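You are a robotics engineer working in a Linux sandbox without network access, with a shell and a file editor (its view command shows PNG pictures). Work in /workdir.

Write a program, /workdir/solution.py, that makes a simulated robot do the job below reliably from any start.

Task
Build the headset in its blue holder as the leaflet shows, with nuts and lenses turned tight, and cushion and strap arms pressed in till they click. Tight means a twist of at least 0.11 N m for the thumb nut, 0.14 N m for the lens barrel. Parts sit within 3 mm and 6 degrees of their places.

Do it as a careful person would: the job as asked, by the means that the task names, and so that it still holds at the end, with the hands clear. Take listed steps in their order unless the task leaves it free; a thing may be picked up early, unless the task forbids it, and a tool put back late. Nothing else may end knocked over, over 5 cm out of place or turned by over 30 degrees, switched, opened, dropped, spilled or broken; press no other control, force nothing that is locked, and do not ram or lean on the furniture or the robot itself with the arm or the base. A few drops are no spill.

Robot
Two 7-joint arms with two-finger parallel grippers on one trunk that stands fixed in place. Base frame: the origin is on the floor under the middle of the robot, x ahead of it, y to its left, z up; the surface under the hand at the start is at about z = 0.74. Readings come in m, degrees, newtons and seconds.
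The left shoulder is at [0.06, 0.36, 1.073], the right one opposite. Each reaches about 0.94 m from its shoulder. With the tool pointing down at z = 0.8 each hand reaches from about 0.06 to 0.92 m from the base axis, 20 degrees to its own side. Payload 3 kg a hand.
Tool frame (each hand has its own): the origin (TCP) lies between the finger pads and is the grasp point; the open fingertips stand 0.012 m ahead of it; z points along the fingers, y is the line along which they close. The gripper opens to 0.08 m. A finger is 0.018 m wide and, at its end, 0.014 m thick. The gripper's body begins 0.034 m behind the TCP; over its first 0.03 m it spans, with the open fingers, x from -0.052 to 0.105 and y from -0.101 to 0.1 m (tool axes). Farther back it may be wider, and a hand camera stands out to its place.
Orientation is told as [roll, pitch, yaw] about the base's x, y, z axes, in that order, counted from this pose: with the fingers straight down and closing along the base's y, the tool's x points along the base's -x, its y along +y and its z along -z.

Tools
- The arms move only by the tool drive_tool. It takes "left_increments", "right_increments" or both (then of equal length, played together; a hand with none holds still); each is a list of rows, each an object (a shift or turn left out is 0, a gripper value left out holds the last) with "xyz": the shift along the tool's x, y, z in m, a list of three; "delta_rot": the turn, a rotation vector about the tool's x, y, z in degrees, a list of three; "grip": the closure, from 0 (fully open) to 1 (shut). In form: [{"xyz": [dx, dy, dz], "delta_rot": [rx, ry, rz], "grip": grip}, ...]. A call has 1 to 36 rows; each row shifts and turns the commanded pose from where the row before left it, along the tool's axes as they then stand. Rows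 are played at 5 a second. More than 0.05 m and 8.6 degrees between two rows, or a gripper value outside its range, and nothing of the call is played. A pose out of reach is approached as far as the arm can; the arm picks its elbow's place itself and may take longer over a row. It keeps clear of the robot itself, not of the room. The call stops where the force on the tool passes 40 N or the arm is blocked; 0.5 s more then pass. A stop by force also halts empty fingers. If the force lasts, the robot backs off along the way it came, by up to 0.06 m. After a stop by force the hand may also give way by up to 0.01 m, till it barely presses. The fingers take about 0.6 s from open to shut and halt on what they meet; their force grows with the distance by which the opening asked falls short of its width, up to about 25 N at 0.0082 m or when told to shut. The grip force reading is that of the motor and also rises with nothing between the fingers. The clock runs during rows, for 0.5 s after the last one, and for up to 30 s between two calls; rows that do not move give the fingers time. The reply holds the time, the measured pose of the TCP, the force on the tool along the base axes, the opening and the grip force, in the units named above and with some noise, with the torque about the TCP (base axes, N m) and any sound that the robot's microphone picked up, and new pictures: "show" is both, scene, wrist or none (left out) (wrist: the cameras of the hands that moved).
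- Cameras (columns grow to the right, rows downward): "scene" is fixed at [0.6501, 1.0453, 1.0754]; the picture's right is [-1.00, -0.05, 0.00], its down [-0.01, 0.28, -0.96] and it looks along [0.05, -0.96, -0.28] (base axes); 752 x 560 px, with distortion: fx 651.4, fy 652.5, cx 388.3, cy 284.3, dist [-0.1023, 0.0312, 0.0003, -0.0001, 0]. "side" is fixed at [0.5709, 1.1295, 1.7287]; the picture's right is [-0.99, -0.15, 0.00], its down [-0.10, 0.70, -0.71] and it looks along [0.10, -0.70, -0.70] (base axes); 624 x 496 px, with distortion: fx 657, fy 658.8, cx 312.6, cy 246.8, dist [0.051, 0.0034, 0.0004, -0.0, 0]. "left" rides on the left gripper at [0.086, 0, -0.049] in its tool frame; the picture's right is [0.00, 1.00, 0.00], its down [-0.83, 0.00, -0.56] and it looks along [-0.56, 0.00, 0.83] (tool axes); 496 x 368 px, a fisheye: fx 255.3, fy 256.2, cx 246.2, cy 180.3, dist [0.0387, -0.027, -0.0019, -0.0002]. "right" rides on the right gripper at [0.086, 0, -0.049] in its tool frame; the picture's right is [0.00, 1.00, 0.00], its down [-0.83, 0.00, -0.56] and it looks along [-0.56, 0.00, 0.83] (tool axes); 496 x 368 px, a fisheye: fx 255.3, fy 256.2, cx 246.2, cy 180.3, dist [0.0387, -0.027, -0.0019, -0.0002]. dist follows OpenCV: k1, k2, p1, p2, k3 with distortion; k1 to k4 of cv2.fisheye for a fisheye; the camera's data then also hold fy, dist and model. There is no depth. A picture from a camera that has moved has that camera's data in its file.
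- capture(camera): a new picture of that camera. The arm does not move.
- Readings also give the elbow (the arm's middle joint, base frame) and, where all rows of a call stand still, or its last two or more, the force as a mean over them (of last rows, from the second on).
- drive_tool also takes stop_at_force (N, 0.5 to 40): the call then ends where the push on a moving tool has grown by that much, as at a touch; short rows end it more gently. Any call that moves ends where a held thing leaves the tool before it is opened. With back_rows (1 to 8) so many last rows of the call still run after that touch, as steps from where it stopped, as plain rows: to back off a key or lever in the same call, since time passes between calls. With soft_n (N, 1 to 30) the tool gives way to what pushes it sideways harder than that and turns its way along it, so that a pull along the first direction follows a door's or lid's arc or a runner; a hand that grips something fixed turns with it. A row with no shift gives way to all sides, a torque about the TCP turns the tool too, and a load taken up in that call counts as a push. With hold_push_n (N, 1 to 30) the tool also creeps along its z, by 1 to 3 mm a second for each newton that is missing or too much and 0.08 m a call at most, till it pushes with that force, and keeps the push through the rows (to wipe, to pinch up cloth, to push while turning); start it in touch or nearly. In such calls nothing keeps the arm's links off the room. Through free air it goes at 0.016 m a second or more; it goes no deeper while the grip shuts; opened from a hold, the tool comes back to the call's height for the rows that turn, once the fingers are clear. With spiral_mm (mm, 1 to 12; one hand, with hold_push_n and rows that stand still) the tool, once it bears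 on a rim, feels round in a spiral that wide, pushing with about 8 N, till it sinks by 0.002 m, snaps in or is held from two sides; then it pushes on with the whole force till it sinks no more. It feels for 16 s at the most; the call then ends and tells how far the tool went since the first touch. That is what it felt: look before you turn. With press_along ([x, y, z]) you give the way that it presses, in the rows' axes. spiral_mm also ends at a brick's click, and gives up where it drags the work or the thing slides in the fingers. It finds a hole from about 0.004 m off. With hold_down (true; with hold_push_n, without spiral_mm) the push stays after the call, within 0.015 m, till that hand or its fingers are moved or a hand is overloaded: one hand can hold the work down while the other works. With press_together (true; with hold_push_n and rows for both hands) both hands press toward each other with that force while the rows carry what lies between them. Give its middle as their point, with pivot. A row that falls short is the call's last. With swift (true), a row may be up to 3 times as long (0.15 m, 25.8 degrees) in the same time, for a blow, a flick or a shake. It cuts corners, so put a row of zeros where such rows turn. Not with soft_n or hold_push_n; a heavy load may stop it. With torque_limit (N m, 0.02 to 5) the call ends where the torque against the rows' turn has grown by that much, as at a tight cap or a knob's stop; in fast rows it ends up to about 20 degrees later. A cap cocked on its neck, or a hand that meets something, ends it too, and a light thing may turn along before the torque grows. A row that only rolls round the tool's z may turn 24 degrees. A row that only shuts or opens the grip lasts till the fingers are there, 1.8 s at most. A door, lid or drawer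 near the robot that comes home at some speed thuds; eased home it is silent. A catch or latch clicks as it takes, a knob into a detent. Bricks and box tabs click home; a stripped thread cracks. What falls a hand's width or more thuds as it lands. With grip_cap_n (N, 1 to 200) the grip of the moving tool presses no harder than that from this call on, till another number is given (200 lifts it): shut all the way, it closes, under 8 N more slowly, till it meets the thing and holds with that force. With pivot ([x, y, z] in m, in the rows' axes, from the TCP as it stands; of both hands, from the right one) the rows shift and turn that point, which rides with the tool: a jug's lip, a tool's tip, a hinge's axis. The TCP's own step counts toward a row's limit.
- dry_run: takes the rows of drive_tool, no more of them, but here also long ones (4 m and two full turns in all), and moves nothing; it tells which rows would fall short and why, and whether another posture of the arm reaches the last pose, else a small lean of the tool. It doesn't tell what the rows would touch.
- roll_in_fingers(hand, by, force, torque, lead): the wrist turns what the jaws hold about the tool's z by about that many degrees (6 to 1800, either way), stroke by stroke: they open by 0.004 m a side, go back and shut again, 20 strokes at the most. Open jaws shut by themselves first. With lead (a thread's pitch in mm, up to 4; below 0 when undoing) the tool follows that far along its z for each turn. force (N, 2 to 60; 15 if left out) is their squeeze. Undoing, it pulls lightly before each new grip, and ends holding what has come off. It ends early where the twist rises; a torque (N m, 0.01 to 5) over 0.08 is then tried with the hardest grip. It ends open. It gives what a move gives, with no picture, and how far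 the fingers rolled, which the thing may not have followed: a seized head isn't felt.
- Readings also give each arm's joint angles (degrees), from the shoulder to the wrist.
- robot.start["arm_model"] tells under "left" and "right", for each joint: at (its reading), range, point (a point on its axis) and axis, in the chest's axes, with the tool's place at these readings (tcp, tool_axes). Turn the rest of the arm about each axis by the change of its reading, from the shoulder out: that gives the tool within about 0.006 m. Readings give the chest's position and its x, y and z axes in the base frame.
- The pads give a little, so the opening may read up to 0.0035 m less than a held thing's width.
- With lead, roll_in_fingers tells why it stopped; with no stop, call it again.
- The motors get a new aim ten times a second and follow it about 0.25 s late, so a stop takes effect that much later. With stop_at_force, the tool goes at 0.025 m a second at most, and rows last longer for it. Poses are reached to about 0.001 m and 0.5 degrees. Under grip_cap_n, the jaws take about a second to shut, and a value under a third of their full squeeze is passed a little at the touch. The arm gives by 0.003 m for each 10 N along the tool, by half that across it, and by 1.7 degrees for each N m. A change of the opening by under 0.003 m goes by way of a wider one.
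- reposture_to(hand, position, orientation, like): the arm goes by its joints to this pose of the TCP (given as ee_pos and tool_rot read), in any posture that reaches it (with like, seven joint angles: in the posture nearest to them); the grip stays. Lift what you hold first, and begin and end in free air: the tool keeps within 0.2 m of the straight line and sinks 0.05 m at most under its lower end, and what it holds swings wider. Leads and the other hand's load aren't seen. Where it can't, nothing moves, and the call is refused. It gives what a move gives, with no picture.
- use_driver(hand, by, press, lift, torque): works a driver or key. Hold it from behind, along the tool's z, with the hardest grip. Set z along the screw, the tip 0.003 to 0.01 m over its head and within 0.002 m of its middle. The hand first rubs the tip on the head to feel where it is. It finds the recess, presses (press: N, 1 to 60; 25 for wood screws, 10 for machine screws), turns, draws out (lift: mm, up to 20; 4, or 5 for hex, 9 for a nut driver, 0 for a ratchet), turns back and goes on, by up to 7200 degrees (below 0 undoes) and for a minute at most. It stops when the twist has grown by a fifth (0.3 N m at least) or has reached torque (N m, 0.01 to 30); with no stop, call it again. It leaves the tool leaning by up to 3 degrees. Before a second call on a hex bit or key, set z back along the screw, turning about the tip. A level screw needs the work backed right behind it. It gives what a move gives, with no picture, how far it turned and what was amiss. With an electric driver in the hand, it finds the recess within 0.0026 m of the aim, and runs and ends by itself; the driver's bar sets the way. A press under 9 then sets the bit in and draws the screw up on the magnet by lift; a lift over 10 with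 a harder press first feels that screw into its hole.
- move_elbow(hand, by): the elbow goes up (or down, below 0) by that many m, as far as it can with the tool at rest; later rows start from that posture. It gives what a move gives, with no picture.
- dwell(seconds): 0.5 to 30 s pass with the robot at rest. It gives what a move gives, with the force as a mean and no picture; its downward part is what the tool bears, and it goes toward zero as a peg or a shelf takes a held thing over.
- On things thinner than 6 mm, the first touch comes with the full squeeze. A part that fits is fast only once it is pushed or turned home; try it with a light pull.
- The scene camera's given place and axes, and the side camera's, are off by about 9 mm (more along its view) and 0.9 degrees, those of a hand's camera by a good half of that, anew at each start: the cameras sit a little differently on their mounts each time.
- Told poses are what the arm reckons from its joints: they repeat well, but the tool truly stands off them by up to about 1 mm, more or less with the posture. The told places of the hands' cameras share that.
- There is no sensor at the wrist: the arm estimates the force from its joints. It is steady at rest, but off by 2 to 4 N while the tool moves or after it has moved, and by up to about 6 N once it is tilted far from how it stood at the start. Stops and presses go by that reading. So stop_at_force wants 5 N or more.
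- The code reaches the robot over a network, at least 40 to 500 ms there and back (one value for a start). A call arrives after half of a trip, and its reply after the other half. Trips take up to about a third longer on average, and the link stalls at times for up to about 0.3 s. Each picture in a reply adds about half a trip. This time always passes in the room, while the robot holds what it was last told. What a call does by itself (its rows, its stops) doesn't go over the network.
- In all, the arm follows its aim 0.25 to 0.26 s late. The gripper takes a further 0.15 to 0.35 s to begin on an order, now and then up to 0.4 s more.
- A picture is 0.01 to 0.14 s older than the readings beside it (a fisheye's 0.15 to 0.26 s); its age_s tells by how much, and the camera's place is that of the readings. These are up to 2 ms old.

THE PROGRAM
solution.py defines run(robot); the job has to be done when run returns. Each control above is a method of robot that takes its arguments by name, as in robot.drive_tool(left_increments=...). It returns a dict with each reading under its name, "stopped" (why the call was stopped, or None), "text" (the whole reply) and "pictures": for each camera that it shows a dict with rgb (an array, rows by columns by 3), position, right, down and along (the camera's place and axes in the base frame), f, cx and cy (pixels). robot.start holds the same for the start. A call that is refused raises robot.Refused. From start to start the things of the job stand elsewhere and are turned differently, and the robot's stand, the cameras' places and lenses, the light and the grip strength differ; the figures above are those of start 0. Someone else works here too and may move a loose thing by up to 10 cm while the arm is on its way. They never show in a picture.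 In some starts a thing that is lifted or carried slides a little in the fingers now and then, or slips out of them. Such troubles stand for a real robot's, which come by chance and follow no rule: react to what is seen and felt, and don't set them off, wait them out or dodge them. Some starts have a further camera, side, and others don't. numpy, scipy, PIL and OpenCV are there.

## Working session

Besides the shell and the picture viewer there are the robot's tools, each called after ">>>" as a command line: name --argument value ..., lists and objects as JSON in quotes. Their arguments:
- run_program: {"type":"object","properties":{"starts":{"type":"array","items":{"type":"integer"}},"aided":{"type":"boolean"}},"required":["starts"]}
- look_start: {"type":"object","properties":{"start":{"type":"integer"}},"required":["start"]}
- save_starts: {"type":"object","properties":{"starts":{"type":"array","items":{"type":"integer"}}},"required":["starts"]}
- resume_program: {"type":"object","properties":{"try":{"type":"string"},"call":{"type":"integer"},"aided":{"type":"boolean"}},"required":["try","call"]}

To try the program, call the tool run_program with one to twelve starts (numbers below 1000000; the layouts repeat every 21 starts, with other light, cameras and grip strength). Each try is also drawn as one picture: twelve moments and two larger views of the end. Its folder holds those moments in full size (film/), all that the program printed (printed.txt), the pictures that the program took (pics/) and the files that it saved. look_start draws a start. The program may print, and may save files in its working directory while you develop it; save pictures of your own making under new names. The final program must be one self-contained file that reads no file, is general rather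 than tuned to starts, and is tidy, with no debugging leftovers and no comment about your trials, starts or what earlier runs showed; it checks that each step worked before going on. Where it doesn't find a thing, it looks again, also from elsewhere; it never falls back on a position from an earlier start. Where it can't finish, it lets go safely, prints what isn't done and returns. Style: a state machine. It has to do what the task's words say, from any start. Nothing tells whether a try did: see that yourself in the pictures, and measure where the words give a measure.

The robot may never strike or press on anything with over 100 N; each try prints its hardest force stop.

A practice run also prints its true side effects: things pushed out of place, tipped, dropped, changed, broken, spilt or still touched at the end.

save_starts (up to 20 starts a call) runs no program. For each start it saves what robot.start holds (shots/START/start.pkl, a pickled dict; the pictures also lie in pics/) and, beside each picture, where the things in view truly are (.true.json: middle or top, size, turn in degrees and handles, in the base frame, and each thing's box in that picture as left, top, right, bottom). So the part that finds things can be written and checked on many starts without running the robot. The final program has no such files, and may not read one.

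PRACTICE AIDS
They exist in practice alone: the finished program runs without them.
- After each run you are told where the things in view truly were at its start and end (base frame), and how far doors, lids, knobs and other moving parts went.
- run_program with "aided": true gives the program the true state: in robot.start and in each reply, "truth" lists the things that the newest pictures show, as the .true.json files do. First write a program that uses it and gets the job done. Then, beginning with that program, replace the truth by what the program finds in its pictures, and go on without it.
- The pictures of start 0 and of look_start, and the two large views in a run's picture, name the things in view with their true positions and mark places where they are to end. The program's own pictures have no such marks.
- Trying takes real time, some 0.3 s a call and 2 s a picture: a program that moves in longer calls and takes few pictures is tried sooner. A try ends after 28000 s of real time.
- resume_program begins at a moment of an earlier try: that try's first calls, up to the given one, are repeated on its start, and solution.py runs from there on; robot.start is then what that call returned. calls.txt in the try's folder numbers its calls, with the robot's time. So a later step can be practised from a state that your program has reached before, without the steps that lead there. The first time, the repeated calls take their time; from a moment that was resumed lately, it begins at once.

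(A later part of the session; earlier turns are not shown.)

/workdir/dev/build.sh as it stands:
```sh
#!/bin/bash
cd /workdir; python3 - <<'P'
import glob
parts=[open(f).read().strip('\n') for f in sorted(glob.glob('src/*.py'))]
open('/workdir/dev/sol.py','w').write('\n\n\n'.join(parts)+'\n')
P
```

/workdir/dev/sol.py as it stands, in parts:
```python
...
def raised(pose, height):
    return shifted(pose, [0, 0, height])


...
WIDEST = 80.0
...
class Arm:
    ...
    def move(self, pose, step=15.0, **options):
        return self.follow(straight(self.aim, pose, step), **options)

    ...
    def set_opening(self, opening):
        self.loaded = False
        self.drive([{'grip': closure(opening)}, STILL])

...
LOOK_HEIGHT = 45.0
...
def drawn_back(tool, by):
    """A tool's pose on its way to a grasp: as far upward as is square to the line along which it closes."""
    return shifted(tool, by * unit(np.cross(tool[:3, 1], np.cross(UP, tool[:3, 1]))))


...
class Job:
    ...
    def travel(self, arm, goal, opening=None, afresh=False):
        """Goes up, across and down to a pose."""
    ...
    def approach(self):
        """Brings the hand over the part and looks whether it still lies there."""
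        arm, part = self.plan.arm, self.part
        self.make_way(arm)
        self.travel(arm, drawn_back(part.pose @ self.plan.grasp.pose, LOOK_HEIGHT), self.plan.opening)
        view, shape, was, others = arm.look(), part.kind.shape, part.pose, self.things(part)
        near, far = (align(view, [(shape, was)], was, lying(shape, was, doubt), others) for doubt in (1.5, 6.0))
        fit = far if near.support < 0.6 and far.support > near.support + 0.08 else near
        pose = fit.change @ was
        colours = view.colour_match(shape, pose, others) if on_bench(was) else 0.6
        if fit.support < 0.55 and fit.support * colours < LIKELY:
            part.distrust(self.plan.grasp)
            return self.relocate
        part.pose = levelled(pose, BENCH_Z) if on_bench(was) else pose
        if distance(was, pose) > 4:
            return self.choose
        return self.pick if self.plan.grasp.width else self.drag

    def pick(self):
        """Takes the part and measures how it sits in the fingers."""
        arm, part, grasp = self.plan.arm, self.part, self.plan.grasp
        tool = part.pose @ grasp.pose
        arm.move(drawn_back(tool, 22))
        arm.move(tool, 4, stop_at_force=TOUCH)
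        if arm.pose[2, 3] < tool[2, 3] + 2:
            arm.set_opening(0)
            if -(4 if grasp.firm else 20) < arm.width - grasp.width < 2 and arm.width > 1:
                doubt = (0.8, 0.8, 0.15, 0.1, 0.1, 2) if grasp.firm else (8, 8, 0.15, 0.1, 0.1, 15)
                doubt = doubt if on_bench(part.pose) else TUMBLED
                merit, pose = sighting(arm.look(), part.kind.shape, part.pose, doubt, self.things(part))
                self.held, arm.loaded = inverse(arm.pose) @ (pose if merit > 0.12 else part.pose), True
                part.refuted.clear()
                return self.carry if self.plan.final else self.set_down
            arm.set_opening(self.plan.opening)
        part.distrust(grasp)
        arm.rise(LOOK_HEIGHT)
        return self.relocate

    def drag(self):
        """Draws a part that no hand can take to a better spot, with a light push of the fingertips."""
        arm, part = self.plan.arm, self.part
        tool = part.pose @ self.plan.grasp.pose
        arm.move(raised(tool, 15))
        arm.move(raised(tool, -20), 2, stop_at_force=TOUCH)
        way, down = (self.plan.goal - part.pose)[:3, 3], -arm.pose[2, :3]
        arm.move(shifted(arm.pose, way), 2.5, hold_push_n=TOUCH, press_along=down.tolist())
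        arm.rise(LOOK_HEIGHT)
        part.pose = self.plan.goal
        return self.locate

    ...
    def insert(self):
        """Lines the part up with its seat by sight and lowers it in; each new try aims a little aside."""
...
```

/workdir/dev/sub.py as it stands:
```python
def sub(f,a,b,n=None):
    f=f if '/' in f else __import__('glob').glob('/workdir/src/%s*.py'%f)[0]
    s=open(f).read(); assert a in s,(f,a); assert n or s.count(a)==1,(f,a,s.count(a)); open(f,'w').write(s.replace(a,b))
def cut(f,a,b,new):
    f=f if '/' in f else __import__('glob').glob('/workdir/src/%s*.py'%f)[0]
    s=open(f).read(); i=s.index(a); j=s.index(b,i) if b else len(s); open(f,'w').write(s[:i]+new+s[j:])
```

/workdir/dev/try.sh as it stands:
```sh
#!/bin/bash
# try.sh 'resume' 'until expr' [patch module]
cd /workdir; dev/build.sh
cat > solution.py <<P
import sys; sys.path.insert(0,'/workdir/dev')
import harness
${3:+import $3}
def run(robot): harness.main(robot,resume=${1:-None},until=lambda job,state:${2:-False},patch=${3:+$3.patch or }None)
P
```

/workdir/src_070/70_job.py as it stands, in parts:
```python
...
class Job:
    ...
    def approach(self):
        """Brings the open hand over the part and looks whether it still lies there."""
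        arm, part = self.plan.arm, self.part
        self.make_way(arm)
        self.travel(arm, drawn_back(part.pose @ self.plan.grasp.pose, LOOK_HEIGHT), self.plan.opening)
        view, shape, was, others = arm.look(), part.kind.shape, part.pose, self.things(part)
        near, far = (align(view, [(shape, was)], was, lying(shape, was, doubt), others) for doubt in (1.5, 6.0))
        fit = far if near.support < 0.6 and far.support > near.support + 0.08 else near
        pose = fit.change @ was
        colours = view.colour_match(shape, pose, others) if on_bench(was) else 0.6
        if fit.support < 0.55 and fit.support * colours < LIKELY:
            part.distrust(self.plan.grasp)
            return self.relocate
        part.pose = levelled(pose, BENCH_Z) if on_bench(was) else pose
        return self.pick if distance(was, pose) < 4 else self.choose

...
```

View /workdir/v/a.png

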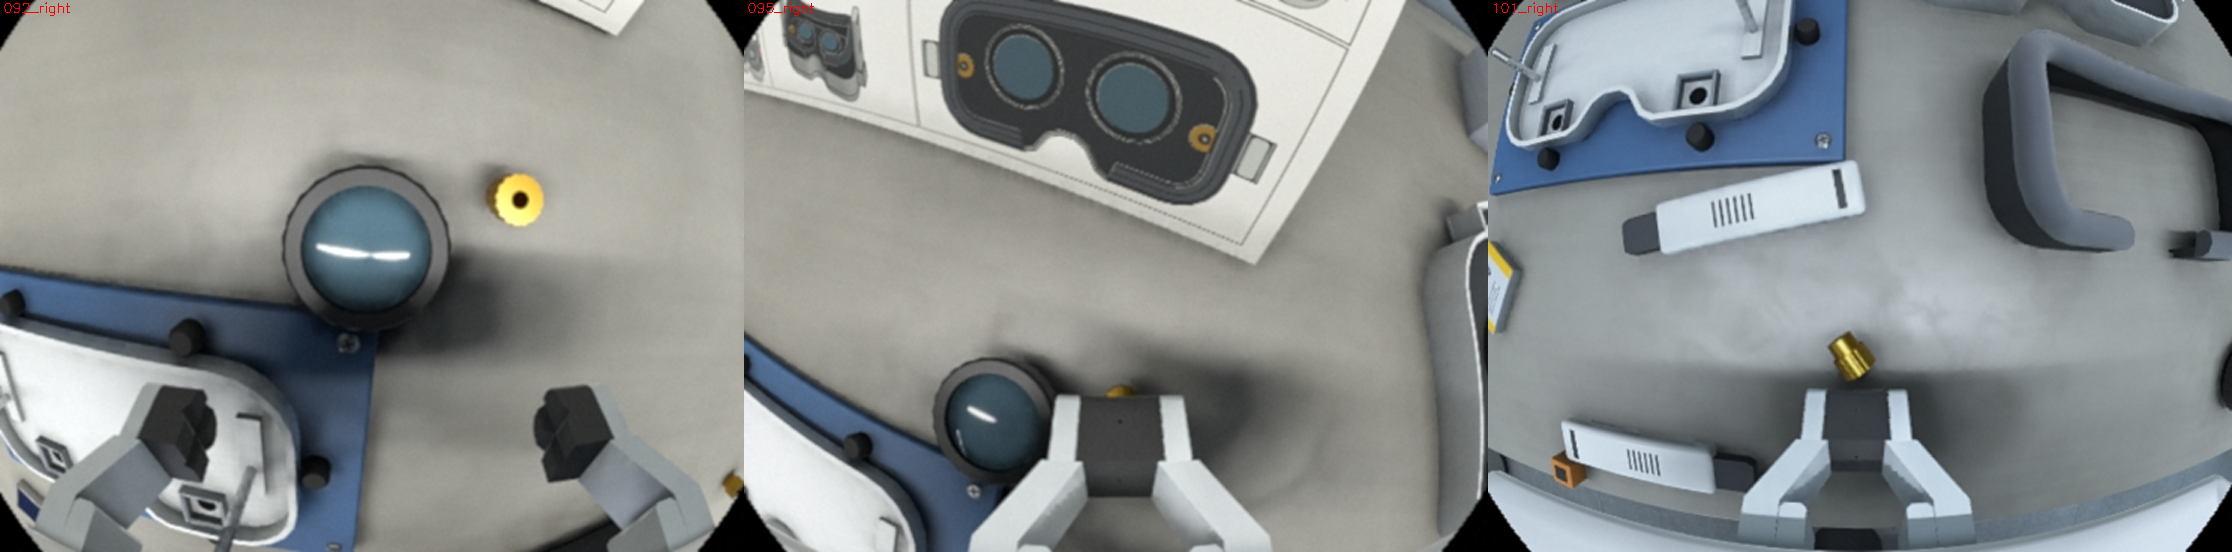

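```bash
cd /workdir; cat > /tmp/e.py <<'P'
import sys; sys.path.insert(0,'/workdir/dev')
from sub import *
sub('70','''        self.travel(arm, drawn_back(part.pose @ self.plan.grasp.pose, LOOK_HEIGHT), self.plan.opening)
''','''        self.travel(arm, drawn_back(part.pose @ self.plan.grasp.pose, LOOK_HEIGHT), self.plan.opening or WIDEST / 2)
''')
sub('70','''        arm.move(raised(tool, 15))
''','''        arm.set_opening(self.plan.opening)
        arm.move(raised(tool, 15))
''')
sub('70','"""Brings the hand over the part','"""Brings the open hand over the part')
P
python3 /tmp/e.py; dev/try.sh None False; awk 'length>120' dev/sol.py; python3 -m pyflakes dev/sol.py 2>/dev/null
```

```text
(no output)
```

>>> run_program --starts '[133,134,135,136,137,138,139,140,141,142,143,144]'

```text
start 133: the program ran to its end; ended at 1163 s after 492 calls; force stops 0; side effects: none; picture: runs/076_start133/film.png
truly, at the start (base frame, m): main board middle [0.716, 0.271, 0.746], turned -86.0 degrees; flat battery middle [0.827, 0.194, 0.745], turned -45.0 degrees; cooling fan middle [0.609, 0.513, 0.745], turned 127.0 degrees; screen carrier middle [0.798, 0.367, 0.749], turned -87.0 degrees; visor housing middle [0.91, -0.32, 0.757], turned 26.0 degrees; camera module middle [0.671, 0.463, 0.748], turned -144.0 degrees; eye screen middle [0.632, 0.172, 0.745], turned 148.0 degrees; camera module middle [0.675, 0.423, 0.748], turned 161.0 degrees; eye screen middle [0.616, 0.434, 0.745], turned 21.0 degrees; thumb nut middle [0.705, -0.348, 0.748], turned 143.0 degrees; lens barrel middle [0.884, -0.035, 0.751], turned 168.0 degrees; strap arm middle [0.567, 0.165, 0.745], turned 89.0 degrees; thumb nut middle [0.872, -0.107, 0.748], turned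 121.0 degrees; lens barrel middle [0.581, -0.439, 0.751], turned -134.0 degrees; strap arm middle [0.615, 0.054, 0.745], turned -87.0 degrees; face cushion middle [0.636, -0.193, 0.767], turned -65.0 degrees
truly, at the end (base frame, m): main board middle [0.767, 0.05, 0.762], turned -89.0 degrees; flat battery middle [0.766, 0.09, 0.763], turned 91.0 degrees; cooling fan middle [0.768, 0.011, 0.763], turned 1.0 degrees; screen carrier middle [0.766, 0.05, 0.767], turned -89.0 degrees; visor housing middle [0.76, 0.05, 0.779], turned -89.0 degrees; camera module middle [0.728, 0.002, 0.76], turned -89.0 degrees; eye screen middle [0.767, 0.082, 0.778], turned 91.0 degrees; camera module middle [0.726, 0.096, 0.76], turned -89.0 degrees; eye screen middle [0.768, 0.019, 0.778], turned 1.0 degrees; thumb nut middle [0.759, 0.123, 0.796], turned -22.0 degrees; lens barrel middle [0.767, 0.082, 0.797], turned 50.0 degrees; strap arm middle [0.759, 0.15, 0.833], turned -89.0 degrees; thumb nut middle [0.761, -0.023, 0.796], turned 171.0 degrees; strap arm middle [0.761, -0.049, 0.833], turned 91.0 degrees; face cushion middle [0.76, 0.05, 0.818], turned -89.0 degrees
The camera module slipped out of the fingers; looking for it.
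The headset is built.
done ['right strap arm'] calls 492 real 1330

start 134: the program ran to its end; ended at 939 s after 399 calls; force stops 0; side effects: none; picture: runs/076_start134/film.png
truly, at the start (base frame, m): main board middle [0.739, 0.405, 0.746], turned -81.0 degrees; flat battery middle [0.78, 0.274, 0.745], turned -129.0 degrees; cooling fan middle [0.623, 0.485, 0.745], turned -19.0 degrees; screen carrier middle [0.939, 0.378, 0.749], turned 96.0 degrees; visor housing middle [0.851, -0.192, 0.757], turned 99.0 degrees; camera module middle [0.641, 0.183, 0.748], turned -94.0 degrees; eye screen middle [0.574, 0.308, 0.745], turned -180.0 degrees; camera module middle [0.578, 0.209, 0.748], turned -177.0 degrees; eye screen middle [0.657, 0.314, 0.745], turned -81.0 degrees; thumb nut middle [0.597, -0.285, 0.748], turned 103.0 degrees; lens barrel middle [0.558, -0.048, 0.751], turned 112.0 degrees; strap arm middle [0.549, 0.093, 0.745], turned 95.0 degrees; thumb nut middle [0.574, -0.179, 0.748], turned -83.0 degrees; lens barrel middle [0.714, -0.055, 0.751], turned 126.0 degrees; strap arm middle [0.628, 0.077, 0.745], turned -88.0 degrees; face cushion middle [0.711, -0.203, 0.767], turned -89.0 degrees
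truly, at the end (base frame, m): main board middle [0.765, 0.1, 0.762], turned -89.0 degrees; flat battery middle [0.765, 0.139, 0.763], turned -89.0 degrees; cooling fan middle [0.766, 0.061, 0.763], turned -179.0 degrees; screen carrier middle [0.765, 0.1, 0.767], turned -89.0 degrees; visor housing middle [0.76, 0.101, 0.779], turned -89.0 degrees; camera module middle [0.726, 0.053, 0.76], turned -89.0 degrees; eye screen middle [0.766, 0.132, 0.778], turned -179.0 degrees; camera module middle [0.725, 0.147, 0.76], turned 91.0 degrees; eye screen middle [0.766, 0.069, 0.778], turned 0.0 degrees; thumb nut middle [0.761, 0.028, 0.796], turned -36.0 degrees; lens barrel middle [0.766, 0.133, 0.797], turned -6.0 degrees; strap arm middle [0.759, 0.2, 0.833], turned -90.0 degrees; thumb nut middle [0.759, 0.174, 0.796], turned 134.0 degrees; lens barrel middle [0.767, 0.069, 0.797], turned -53.0 degrees; strap arm middle [0.761, 0.001, 0.833], turned 90.0 degrees; face cushion middle [0.76, 0.101, 0.818], turned -89.0 degrees
The headset is built.
done ['right strap arm'] calls 399 real 1090

start 135: the program ran to its end; ended at 963 s after 398 calls; force stops 0; side effects: none; picture: runs/076_start135/film.png
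truly, at the start (base frame, m): main board middle [0.663, 0.23, 0.746], turned 89.0 degrees; flat battery middle [0.724, 0.434, 0.745], turned 58.0 degrees; cooling fan middle [0.577, 0.225, 0.745], turned 89.0 degrees; screen carrier middle [0.824, 0.311, 0.749], turned 27.0 degrees; visor housing middle [0.845, -0.216, 0.757], turned 108.0 degrees; camera module middle [0.547, 0.486, 0.748], turned -65.0 degrees; eye screen middle [0.889, 0.198, 0.745], turned 179.0 degrees; camera module middle [0.762, 0.181, 0.748], turned 114.0 degrees; eye screen middle [0.619, 0.422, 0.745], turned -89.0 degrees; thumb nut middle [0.683, -0.058, 0.748], turned -117.0 degrees; lens barrel middle [0.586, -0.39, 0.751], turned 94.0 degrees; strap arm middle [0.599, 0.049, 0.745], turned 92.0 degrees; thumb nut middle [0.551, -0.065, 0.748], turned 37.0 degrees; lens barrel middle [0.582, -0.213, 0.751], turned 151.0 degrees; strap arm middle [0.654, 0.047, 0.745], turned -94.0 degrees; face cushion middle [0.682, -0.233, 0.767], turned -90.0 degrees
truly, at the end (base frame, m): main board middle [0.766, 0.05, 0.762], turned -90.0 degrees; flat battery middle [0.767, 0.089, 0.763], turned 90.0 degrees; cooling fan middle [0.767, 0.011, 0.763], turned 90.0 degrees; screen carrier middle [0.766, 0.05, 0.767], turned -90.0 degrees; visor housing middle [0.76, 0.05, 0.779], turned -90.0 degrees; camera module middle [0.726, 0.097, 0.76], turned 90.0 degrees; eye screen middle [0.768, 0.018, 0.778], turned 90.0 degrees; camera module middle [0.727, 0.003, 0.76], turned 0.0 degrees; eye screen middle [0.768, 0.082, 0.778], turned 90.0 degrees; thumb nut middle [0.76, -0.022, 0.796], turned -105.0 degrees; lens barrel middle [0.768, 0.018, 0.797], turned -40.0 degrees; strap arm middle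 [0.76, 0.15, 0.833], turned -89.0 degrees; thumb nut middle [0.76, 0.124, 0.796], turned -101.0 degrees; lens barrel middle [0.767, 0.082, 0.797], turned 32.0 degrees; strap arm middle [0.761, -0.049, 0.833], turned 90.0 degrees; face cushion middle [0.76, 0.05, 0.818], turned -90.0 degrees
The headset is built.
done ['right strap arm'] calls 398 real 1104

start 136: the program ran to its end; ended at 1131 s after 433 calls; force stops 0; side effects: none; picture: runs/076_start136/film.png
truly, at the start (base frame, m): main board middle [0.778, 0.155, 0.746], turned 80.0 degrees; flat battery middle [0.57, 0.148, 0.745], turned -77.0 degrees; cooling fan middle [0.652, 0.27, 0.745], turned 164.0 degrees; screen carrier middle [0.879, 0.313, 0.749], turned 171.0 degrees; visor housing middle [0.907, -0.366, 0.757], turned 173.0 degrees; camera module middle [0.548, -0.02, 0.748], turned -125.0 degrees; eye screen middle [0.717, 0.439, 0.745], turned -128.0 degrees; camera module middle [0.73, 0.312, 0.748], turned -27.0 degrees; eye screen middle [0.57, 0.238, 0.745], turned 80.0 degrees; thumb nut middle [0.722, -0.213, 0.748], turned 5.0 degrees; lens barrel middle [0.82, -0.246, 0.751], turned -72.0 degrees; strap arm middle [0.588, -0.079, 0.745], turned 90.0 degrees; thumb nut middle [0.535, -0.301, 0.748], turned 86.0 degrees; lens barrel middle [0.623, -0.289, 0.751], turned -63.0 degrees; strap arm middle [0.64, -0.025, 0.745], turned -88.0 degrees; face cushion middle [0.657, -0.439, 0.767], turned 45.0 degrees
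truly, at the end (base frame, m): main board middle [0.767, -0.049, 0.762], turned -90.0 degrees; flat battery middle [0.767, -0.01, 0.763], turned -90.0 degrees; cooling fan middle [0.767, -0.088, 0.763], turned 0.0 degrees; screen carrier middle [0.766, -0.049, 0.767], turned -90.0 degrees; visor housing middle [0.76, -0.049, 0.779], turned -90.0 degrees; camera module middle [0.726, -0.002, 0.76], turned -90.0 degrees; eye screen middle [0.768, -0.081, 0.778], turned 90.0 degrees; camera module middle [0.727, -0.096, 0.76], turned 90.0 degrees; eye screen middle [0.768, -0.018, 0.778], turned 90.0 degrees; thumb nut middle [0.76, 0.023, 0.796], turned -109.0 degrees; lens barrel middle [0.768, -0.081, 0.797], turned -87.0 degrees; strap arm middle [0.761, -0.149, 0.833], turned 90.0 degrees; thumb nut middle [0.76, -0.123, 0.796], turned 143.0 degrees; lens barrel middle [0.767, -0.017, 0.797], turned -1.0 degrees; strap arm middle [0.76, 0.05, 0.833], turned -90.0 degrees; face cushion middle [0.76, -0.049, 0.818], turned -89.0 degrees
The headset is built.
done ['right strap arm'] calls 433 real 1209

start 137: the program ran to its end; ended at 1048 s after 427 calls; force stops 0; side effects: none; picture: runs/076_start137/film.png
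truly, at the start (base frame, m): main board middle [0.623, 0.303, 0.746], turned 178.0 degrees; flat battery middle [0.682, 0.196, 0.745], turned 105.0 degrees; cooling fan middle [0.594, 0.439, 0.745], turned 83.0 degrees; screen carrier middle [0.874, 0.374, 0.749], turned -176.0 degrees; visor housing middle [0.858, -0.378, 0.757], turned 2.0 degrees; camera module middle [0.78, 0.288, 0.748], turned 65.0 degrees; eye screen middle [0.748, 0.462, 0.745], turned 90.0 degrees; camera module middle [0.522, 0.099, 0.748], turned -64.0 degrees; eye screen middle [0.577, 0.173, 0.745], turned 86.0 degrees; thumb nut middle [0.872, -0.061, 0.748], turned -94.0 degrees; lens barrel middle [0.565, -0.257, 0.751], turned -163.0 degrees; strap arm middle [0.577, 0.026, 0.745], turned 105.0 degrees; thumb nut middle [0.653, -0.444, 0.748], turned 13.0 degrees; lens barrel middle [0.619, -0.526, 0.751], turned 81.0 degrees; strap arm middle [0.646, 0.09, 0.745], turned -88.0 degrees; face cushion middle [0.745, -0.232, 0.767], turned 164.0 degrees
truly, at the end (base frame, m): main board middle [0.766, 0.001, 0.762], turned -89.0 degrees; flat battery middle [0.766, 0.041, 0.763], turned 91.0 degrees; cooling fan middle [0.767, -0.038, 0.763], turned -89.0 degrees; screen carrier middle [0.766, 0.001, 0.767], turned -89.0 degrees; visor housing middle [0.761, 0.0, 0.779], turned -89.0 degrees; eye screen middle [0.768, -0.03, 0.778], turned -90.0 degrees; camera module middle [0.727, -0.047, 0.76], turned -91.0 degrees; eye screen middle [0.767, 0.033, 0.778], turned -179.0 degrees; thumb nut middle [0.759, 0.073, 0.796], turned 136.0 degrees; lens barrel middle [0.767, 0.032, 0.797], turned 80.0 degrees; strap arm middle [0.759, 0.1, 0.833], turned -89.0 degrees; thumb nut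 middle [0.761, -0.073, 0.796], turned 74.0 degrees; lens barrel middle [0.768, -0.032, 0.797], turned 129.0 degrees; strap arm middle [0.762, -0.099, 0.833], turned 91.0 degrees; face cushion middle [0.761, 0.0, 0.818], turned -89.0 degrees
The headset is built.
done ['right strap arm'] calls 427 real 1193

start 138: the program ran to its end; ended at 1061 s after 442 calls; force stops 0; side effects: none; picture: runs/076_start138/film.png
truly, at the start (base frame, m): main board middle [0.721, 0.134, 0.746], turned -9.0 degrees; flat battery middle [0.586, 0.087, 0.745], turned 148.0 degrees; cooling fan middle [0.658, 0.272, 0.745], turned -168.0 degrees; screen carrier middle [0.89, 0.28, 0.749], turned 27.0 degrees; visor housing middle [0.932, -0.403, 0.757], turned 7.0 degrees; camera module middle [0.863, 0.042, 0.748], turned -126.0 degrees; eye screen middle [0.749, 0.351, 0.745], turned -73.0 degrees; camera module middle [0.574, 0.265, 0.748], turned 15.0 degrees; eye screen middle [0.565, 0.373, 0.745], turned -13.0 degrees; thumb nut middle [0.603, -0.17, 0.748], turned -143.0 degrees; lens barrel middle [0.604, -0.396, 0.751], turned 156.0 degrees; strap arm middle [0.556, -0.022, 0.745], turned 91.0 degrees; thumb nut middle [0.544, -0.323, 0.748], turned -1.0 degrees; lens barrel middle [0.629, -0.527, 0.751], turned 105.0 degrees; strap arm middle [0.662, -0.042, 0.745], turned -107.0 degrees; face cushion middle [0.741, -0.272, 0.767], turned -95.0 degrees
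truly, at the end (base frame, m): main board middle [0.766, -0.049, 0.762], turned -89.0 degrees; flat battery middle [0.766, -0.01, 0.763], turned 91.0 degrees; cooling fan middle [0.767, -0.088, 0.763], turned -179.0 degrees; screen carrier middle [0.766, -0.049, 0.767], turned -89.0 degrees; visor housing middle [0.76, -0.05, 0.779], turned -89.0 degrees; camera module middle [0.727, -0.097, 0.76], turned -89.0 degrees; eye screen middle [0.768, -0.08, 0.778], turned -179.0 degrees; camera module middle [0.726, -0.003, 0.76], turned -179.0 degrees; eye screen middle [0.766, -0.018, 0.778], turned -89.0 degrees; thumb nut middle [0.76, 0.023, 0.796], turned 98.0 degrees; lens barrel middle [0.767, -0.018, 0.797], turned -142.0 degrees; strap arm middle [0.759, 0.05, 0.833], turned -90.0 degrees; thumb nut middle [0.761, -0.123, 0.796], turned 61.0 degrees; lens barrel middle [0.768, -0.082, 0.797], turned 154.0 degrees; strap arm middle [0.762, -0.149, 0.833], turned 91.0 degrees; face cushion middle [0.76, -0.05, 0.818], turned -89.0 degrees
The headset is built.
done ['right strap arm'] calls 442 real 1192

start 139: the program ran to its end; ended at 1038 s after 413 calls; force stops 0; side effects: none; picture: runs/076_start139/film.png
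truly, at the start (base frame, m): main board middle [0.771, 0.353, 0.746], turned -82.0 degrees; flat battery middle [0.647, 0.173, 0.745], turned -153.0 degrees; cooling fan middle [0.673, 0.426, 0.745], turned 166.0 degrees; screen carrier middle [0.878, 0.303, 0.749], turned 98.0 degrees; visor housing middle [0.896, -0.307, 0.757], turned 162.0 degrees; camera module middle [0.627, 0.366, 0.748], turned 172.0 degrees; eye screen middle [0.591, 0.248, 0.745], turned 74.0 degrees; camera module middle [0.557, 0.415, 0.748], turned 101.0 degrees; eye screen middle [0.682, 0.247, 0.745], turned -60.0 degrees; thumb nut middle [0.588, -0.138, 0.748], turned 87.0 degrees; lens barrel middle [0.576, -0.07, 0.751], turned 46.0 degrees; strap arm middle [0.562, 0.065, 0.745], turned 97.0 degrees; thumb nut middle [0.589, -0.407, 0.748], turned 169.0 degrees; lens barrel middle [0.54, -0.236, 0.751], turned 139.0 degrees; strap arm middle [0.667, -0.057, 0.745], turned -104.0 degrees; face cushion middle [0.687, -0.237, 0.767], turned 79.0 degrees
truly, at the end (base frame, m): main board middle [0.767, 0.051, 0.762], turned -89.0 degrees; flat battery middle [0.766, 0.091, 0.763], turned -90.0 degrees; cooling fan middle [0.767, 0.012, 0.763], turned 1.0 degrees; screen carrier middle [0.767, 0.051, 0.767], turned -89.0 degrees; visor housing middle [0.76, 0.051, 0.779], turned -89.0 degrees; camera module middle [0.728, 0.003, 0.76], turned -89.0 degrees; eye screen middle [0.767, 0.082, 0.778], turned 0.0 degrees; camera module middle [0.727, 0.098, 0.76], turned -89.0 degrees; eye screen middle [0.768, 0.019, 0.778], turned -90.0 degrees; thumb nut middle [0.76, 0.123, 0.796], turned -35.0 degrees; lens barrel middle [0.766, 0.083, 0.797], turned -98.0 degrees; strap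 arm middle [0.759, 0.15, 0.833], turned -89.0 degrees; thumb nut middle [0.761, -0.023, 0.796], turned 64.0 degrees; lens barrel middle [0.767, 0.019, 0.797], turned 4.0 degrees; strap arm middle [0.761, -0.049, 0.833], turned 91.0 degrees; face cushion middle [0.76, 0.051, 0.818], turned -89.0 degrees
The headset is built.
done ['right strap arm'] calls 413 real 1194

start 140: the program ran to its end; ended at 1059 s after 410 calls; force stops 0; side effects: none; picture: runs/076_start140/film.png
truly, at the start (base frame, m): main board middle [0.787, 0.157, 0.746], turned -68.0 degrees; flat battery middle [0.622, 0.179, 0.745], turned -20.0 degrees; cooling fan middle [0.556, 0.303, 0.745], turned -65.0 degrees; screen carrier middle [0.783, 0.367, 0.749], turned 39.0 degrees; visor housing middle [0.871, -0.332, 0.757], turned -90.0 degrees; camera module middle [0.88, 0.133, 0.748], turned -131.0 degrees; eye screen middle [0.661, 0.259, 0.745], turned 87.0 degrees; camera module middle [0.555, -0.089, 0.748], turned -178.0 degrees; eye screen middle [0.62, 0.382, 0.745], turned 57.0 degrees; thumb nut middle [0.57, -0.304, 0.748], turned 2.0 degrees; lens barrel middle [0.601, -0.181, 0.751], turned 152.0 degrees; strap arm middle [0.585, -0.002, 0.745], turned 109.0 degrees; thumb nut middle [0.543, -0.513, 0.748], turned -31.0 degrees; lens barrel middle [0.712, -0.221, 0.751], turned -27.0 degrees; strap arm middle [0.663, -0.005, 0.745], turned -86.0 degrees; face cushion middle [0.656, -0.397, 0.767], turned -98.0 degrees
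truly, at the end (base frame, m): main board middle [0.766, -0.05, 0.762], turned -89.0 degrees; flat battery middle [0.765, -0.011, 0.763], turned 91.0 degrees; cooling fan middle [0.766, -0.088, 0.763], turned -179.0 degrees; screen carrier middle [0.766, -0.05, 0.767], turned -89.0 degrees; visor housing middle [0.76, -0.049, 0.779], turned -90.0 degrees; camera module middle [0.726, -0.097, 0.76], turned -179.0 degrees; eye screen middle [0.766, -0.018, 0.778], turned 91.0 degrees; camera module middle [0.726, -0.003, 0.76], turned 89.0 degrees; eye screen middle [0.767, -0.081, 0.778], turned -89.0 degrees; thumb nut middle [0.759, 0.023, 0.796], turned -133.0 degrees; lens barrel middle [0.766, -0.017, 0.797], turned -147.0 degrees; strap arm middle [0.76, -0.149, 0.833], turned 90.0 degrees; thumb nut middle [0.761, -0.123, 0.796], turned 20.0 degrees; lens barrel middle [0.767, -0.081, 0.797], turned -10.0 degrees; strap arm middle [0.759, 0.05, 0.833], turned -90.0 degrees; face cushion middle [0.76, -0.049, 0.818], turned -89.0 degrees
The headset is built.
done ['right strap arm'] calls 410 real 1246

start 141: the program ran to its end; ended at 1053 s after 447 calls; force stops 0; side effects: none; picture: runs/076_start141/film.png
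truly, at the start (base frame, m): main board middle [0.768, 0.327, 0.746], turned -81.0 degrees; flat battery middle [0.626, 0.501, 0.745], turned -169.0 degrees; cooling fan middle [0.895, 0.107, 0.745], turned 162.0 degrees; screen carrier middle [0.876, 0.29, 0.749], turned 81.0 degrees; visor housing middle [0.849, -0.24, 0.757], turned -91.0 degrees; camera module middle [0.624, 0.249, 0.748], turned -20.0 degrees; eye screen middle [0.608, 0.164, 0.745], turned 166.0 degrees; camera module middle [0.543, 0.2, 0.748], turned 97.0 degrees; eye screen middle [0.688, 0.418, 0.745], turned -91.0 degrees; thumb nut middle [0.537, -0.408, 0.748], turned -71.0 degrees; lens barrel middle [0.603, -0.137, 0.751], turned -102.0 degrees; strap arm middle [0.589, -0.016, 0.745], turned 76.0 degrees; thumb nut middle [0.578, -0.281, 0.748], turned -177.0 degrees; lens barrel middle [0.661, -0.058, 0.751], turned 106.0 degrees; strap arm middle [0.673, 0.049, 0.745], turned -99.0 degrees; face cushion middle [0.71, -0.29, 0.767], turned -104.0 degrees
truly, at the end (base frame, m): main board middle [0.767, 0.049, 0.762], turned -89.0 degrees; flat battery middle [0.767, 0.088, 0.763], turned 90.0 degrees; cooling fan middle [0.768, 0.01, 0.763], turned 91.0 degrees; screen carrier middle [0.767, 0.049, 0.767], turned -90.0 degrees; visor housing middle [0.76, 0.05, 0.779], turned -90.0 degrees; camera module middle [0.726, 0.097, 0.76], turned -179.0 degrees; eye screen middle [0.769, 0.018, 0.778], turned -90.0 degrees; camera module middle [0.728, 0.002, 0.76], turned 1.0 degrees; eye screen middle [0.768, 0.081, 0.778], turned -179.0 degrees; thumb nut middle [0.761, -0.023, 0.796], turned -97.0 degrees; lens barrel middle [0.767, 0.082, 0.797], turned 140.0 degrees; strap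 arm middle [0.761, -0.05, 0.833], turned 90.0 degrees; thumb nut middle [0.76, 0.123, 0.796], turned 48.0 degrees; lens barrel middle [0.768, 0.018, 0.797], turned -28.0 degrees; strap arm middle [0.76, 0.149, 0.833], turned -90.0 degrees; face cushion middle [0.76, 0.05, 0.818], turned -89.0 degrees
The headset is built.
done ['right strap arm'] calls 447 real 1254

start 142: the program ran to its end; ended at 861 s after 380 calls; force stops 0; side effects: none; picture: runs/076_start142/film.png
truly, at the start (base frame, m): main board middle [0.741, 0.399, 0.746], turned -90.0 degrees; flat battery middle [0.873, 0.508, 0.745], turned 179.0 degrees; cooling fan middle [0.606, 0.397, 0.745], turned -67.0 degrees; screen carrier middle [0.941, 0.415, 0.749], turned 180.0 degrees; visor housing middle [0.823, -0.232, 0.757], turned -88.0 degrees; camera module middle [0.564, 0.267, 0.748], turned 96.0 degrees; eye screen middle [0.804, 0.59, 0.745], turned -135.0 degrees; camera module middle [0.59, 0.318, 0.748], turned 97.0 degrees; eye screen middle [0.654, 0.495, 0.745], turned 69.0 degrees; thumb nut middle [0.581, -0.076, 0.748], turned 164.0 degrees; lens barrel middle [0.591, 0.03, 0.751], turned 37.0 degrees; strap arm middle [0.584, 0.148, 0.745], turned 97.0 degrees; thumb nut middle [0.66, 0.025, 0.748], turned 146.0 degrees; lens barrel middle [0.584, -0.227, 0.751], turned 78.0 degrees; strap arm middle [0.658, 0.113, 0.745], turned -91.0 degrees; face cushion middle [0.699, -0.16, 0.767], turned -94.0 degrees
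truly, at the end (base frame, m): main board middle [0.766, 0.15, 0.762], turned -90.0 degrees; flat battery middle [0.767, 0.189, 0.763], turned -90.0 degrees; cooling fan middle [0.767, 0.11, 0.763], turned 180.0 degrees; screen carrier middle [0.766, 0.15, 0.767], turned -90.0 degrees; visor housing middle [0.76, 0.15, 0.779], turned -90.0 degrees; camera module middle [0.727, 0.103, 0.76], turned 0.0 degrees; eye screen middle [0.768, 0.181, 0.778], turned -90.0 degrees; camera module middle [0.727, 0.197, 0.76], turned 179.0 degrees; eye screen middle [0.767, 0.118, 0.778], turned 0.0 degrees; thumb nut middle [0.76, 0.223, 0.796], turned 33.0 degrees; lens barrel middle [0.767, 0.182, 0.797], turned -112.0 degrees; strap arm middle [0.761, 0.051, 0.833], turned 89.0 degrees; thumb nut middle [0.761, 0.077, 0.796], turned -10.0 degrees; lens barrel middle [0.767, 0.118, 0.797], turned -57.0 degrees; strap arm middle [0.76, 0.25, 0.833], turned -90.0 degrees; face cushion middle [0.76, 0.15, 0.818], turned -90.0 degrees
The headset is built.
done ['right strap arm'] calls 380 real 1014

start 143: the program ran to its end; ended at 1010 s after 415 calls; force stops 0; side effects: none; picture: runs/076_start143/film.png
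truly, at the start (base frame, m): main board middle [0.767, 0.261, 0.746], turned -74.0 degrees; flat battery middle [0.65, 0.471, 0.745], turned 149.0 degrees; cooling fan middle [0.623, 0.234, 0.745], turned 166.0 degrees; screen carrier middle [0.871, 0.288, 0.749], turned -93.0 degrees; visor housing middle [0.831, -0.207, 0.757], turned -85.0 degrees; camera module middle [0.539, 0.311, 0.748], turned -95.0 degrees; eye screen middle [0.67, 0.315, 0.745], turned -2.0 degrees; camera module middle [0.782, 0.407, 0.748], turned -11.0 degrees; eye screen middle [0.668, 0.394, 0.745], turned 70.0 degrees; thumb nut middle [0.675, -0.399, 0.748], turned 139.0 degrees; lens barrel middle [0.642, -0.077, 0.751], turned 85.0 degrees; strap arm middle [0.568, 0.075, 0.745], turned 105.0 degrees; thumb nut middle [0.528, -0.152, 0.748], turned 49.0 degrees; lens barrel middle [0.734, -0.39, 0.751], turned 91.0 degrees; strap arm middle [0.653, 0.05, 0.745], turned -80.0 degrees; face cushion middle [0.655, -0.195, 0.767], turned -169.0 degrees
truly, at the end (base frame, m): main board middle [0.766, 0.051, 0.762], turned -90.0 degrees; flat battery middle [0.765, 0.089, 0.763], turned 91.0 degrees; cooling fan middle [0.766, 0.011, 0.763], turned 90.0 degrees; screen carrier middle [0.766, 0.051, 0.767], turned -90.0 degrees; visor housing middle [0.76, 0.051, 0.779], turned -89.0 degrees; camera module middle [0.726, 0.097, 0.76], turned 91.0 degrees; eye screen middle [0.767, 0.082, 0.778], turned 90.0 degrees; camera module middle [0.727, 0.003, 0.76], turned 90.0 degrees; eye screen middle [0.768, 0.018, 0.778], turned 0.0 degrees; thumb nut middle [0.761, -0.023, 0.796], turned -171.0 degrees; lens barrel middle [0.767, 0.083, 0.797], turned -35.0 degrees; strap arm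 middle [0.761, -0.049, 0.833], turned 91.0 degrees; thumb nut middle [0.76, 0.123, 0.796], turned -83.0 degrees; lens barrel middle [0.767, 0.019, 0.797], turned -43.0 degrees; strap arm middle [0.759, 0.15, 0.833], turned -90.0 degrees; face cushion middle [0.76, 0.051, 0.818], turned -89.0 degrees
The headset is built.
done ['right strap arm'] calls 415 real 1147

start 144: the program ran to its end; ended at 1155 s after 473 calls; force stops 0; side effects: none; picture: runs/076_start144/film.png
truly, at the start (base frame, m): main board middle [0.76, 0.481, 0.746], turned 101.0 degrees; flat battery middle [0.713, 0.289, 0.745], turned 22.0 degrees; cooling fan middle [0.624, 0.553, 0.745], turned 135.0 degrees; screen carrier middle [0.876, 0.446, 0.749], turned -83.0 degrees; visor housing middle [0.839, -0.159, 0.757], turned -88.0 degrees; camera module middle [0.838, 0.266, 0.748], turned 169.0 degrees; eye screen middle [0.86, 0.147, 0.745], turned -146.0 degrees; camera module middle [0.814, 0.324, 0.748], turned -133.0 degrees; eye screen middle [0.626, 0.26, 0.745], turned 41.0 degrees; thumb nut middle [0.772, -0.367, 0.748], turned -41.0 degrees; lens barrel middle [0.654, -0.024, 0.751], turned 53.0 degrees; strap arm middle [0.587, 0.131, 0.745], turned 77.0 degrees; thumb nut middle [0.578, -0.022, 0.748], turned -106.0 degrees; lens barrel middle [0.604, -0.191, 0.751], turned -95.0 degrees; strap arm middle [0.66, 0.139, 0.745], turned -76.0 degrees; face cushion middle [0.71, -0.184, 0.767], turned -85.0 degrees
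truly, at the end (base frame, m): main board middle [0.766, 0.099, 0.762], turned -90.0 degrees; flat battery middle [0.766, 0.138, 0.763], turned 90.0 degrees; cooling fan middle [0.767, 0.059, 0.763], turned 0.0 degrees; screen carrier middle [0.766, 0.099, 0.767], turned -90.0 degrees; visor housing middle [0.761, 0.1, 0.779], turned -90.0 degrees; camera module middle [0.727, 0.052, 0.76], turned -179.0 degrees; eye screen middle [0.767, 0.13, 0.778], turned -90.0 degrees; camera module middle [0.726, 0.146, 0.76], turned 180.0 degrees; eye screen middle [0.768, 0.067, 0.778], turned 1.0 degrees; thumb nut middle [0.76, 0.027, 0.796], turned -161.0 degrees; lens barrel middle [0.767, 0.132, 0.797], turned -67.0 degrees; strap arm middle [0.76, 0.199, 0.833], turned -90.0 degrees; thumb nut middle [0.76, 0.173, 0.796], turned 125.0 degrees; lens barrel middle [0.768, 0.068, 0.797], turned 124.0 degrees; strap arm middle [0.761, 0.0, 0.833], turned 90.0 degrees; face cushion middle [0.761, 0.1, 0.818], turned -90.0 degrees
The strap arm slipped out of the fingers; looking for it.
The screen carrier slipped out of the fingers; looking for it.
The headset is built.
done ['right strap arm'] calls 473 real 1326
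```

```bash
cd /workdir && cat dev/build.sh && dev/build.sh && cp dev/sol.py dev/sol_077.py && cp -r src src_076 && cp dev/sol.py solution.py && wc solution.py && python3 -m py_compile solution.py && ls
```

```text
#!/bin/bash
cd /workdir; python3 - <<'P'
import glob
parts=[open(f).read().strip('\n') for f in sorted(glob.glob('src/*.py'))]
open('/workdir/dev/sol.py','w').write('\n\n\n'.join(parts)+'\n')
P
  2367  14465 116275 solution.py
__pycache__
dev
pics
runs
shots
solution.py
src
src_031
src_035
src_039
src_063
src_065
src_070
src_076
start0
v
```

```bash
cd /workdir && python3 dev/ev.py 76 | tail -60; cat dev/ev.py
```

```text
076_start133 >barR >armR [stopped in row 4 (left hand): the held thing left the tool; the commanded pose is now the ] modL:recover@88 >modR >batL >houR >nutR >nutR >barR barL:tight2 cusL:press@447
076_start134 >armR >carL >houR >nutR cusR:relocate@340
076_start135 >armR >houR >barR
076_start136 >armR >fanL >carL >scrL >houR >nutR cusR:relocate@366 cusR:press@386
076_start137 >nutR modL:relocate@56 >carL >barR cusR:press@357 >armL >armR
076_start138 >armR >modL >fanL batR:put_back@149 >scrL >houR [stopped in row 30 (left hand): the held thing left the tool; the commanded pose is now the] nutL:tight2 [stopped in row 24 (right hand): the held thing left the tool; the commanded pose is now th] cusR:press@384 >armL
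076_start139 >carL >houR nutL:tight2 barL:relocate@282 cusR:press@344 >armL >armR
076_start140 >armL [out of reach #66] [out of reach #67] modL:relocate@68 >modL >scrL houR:relocate@216 >nutR cusR:press@364
076_start141 >armR >carL carL:relocate@135 >carL houR:search@223 >nutR nutL:tight3 cusR:press@389 >armL
076_start142 >armL >carL cusL:press@323 >armL
076_start143 >armR fanL:relocate@102 >carL nutL:tight3 nutR:tight2 >barR cusR:press@358 >armL
076_start144 >scrL >armL [stopped in row 9 (left hand): the held thing left the tool; the commanded pose is now the ] armL:recover@55 >armL >carL [stopped in row 12 (left hand): the held thing left the tool; the commanded pose is now the] carL:recover@186 >carL >nutR cusL:press@424
"""compact list of the unusual events of runs"""
import sys,re,glob
for pat in sys.argv[1:]:
  a=pat.split('_')
  for f in sorted(glob.glob('/workdir/runs/%03d_start%s/log.txt'%(int(a[0]),a[1] if len(a)>1 else '*'))):
    out=[]; cur=''; prev=''; tight=0
    for l in open(f):
        w=l.split()
        if not w: continue
        if l.startswith('APPROACH'):
            x=l.split('<-')[1].split(); i=x.index('tilt'); cur=x[i-2][:3]+x[i-1][0].upper()
            if 'stage' in l: out.append('>'+cur)
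        if w[0] in('RELOCATE','RECOVER','BACK_OFF','PUT_BACK','SEARCH','PRESS','GIVE_UP','DRAG','RESEAT','RIGHT_UP') or w[0]=='INSERT' and prev=='INSERT' or w[0]=='CHOOSE' and prev=='APPROACH': out.append('%s:%s%s'%(cur,w[0].lower(),w[1]))
        if w[0]=='TIGHTEN': tight+=1
        if w[0]=='INSPECT' and tight: out+=['%s:tight%d'%(cur,tight)] if tight>1 else []; tight=0
        if w[0]=='STOPPED' and 'rose to' not in l: out.append('[%s]'%' '.join(w[1:])[:90])
        for k in('thud','crack','out of reach','REFUSED','Traceback'):
            if k in l: out.append('[%s %s]'%(k,w[0]))
        if re.match('[A-Z_]+ @',l): prev=w[0]
    s=' '.join(out); print(f.split('/')[3],s[:1500])
```

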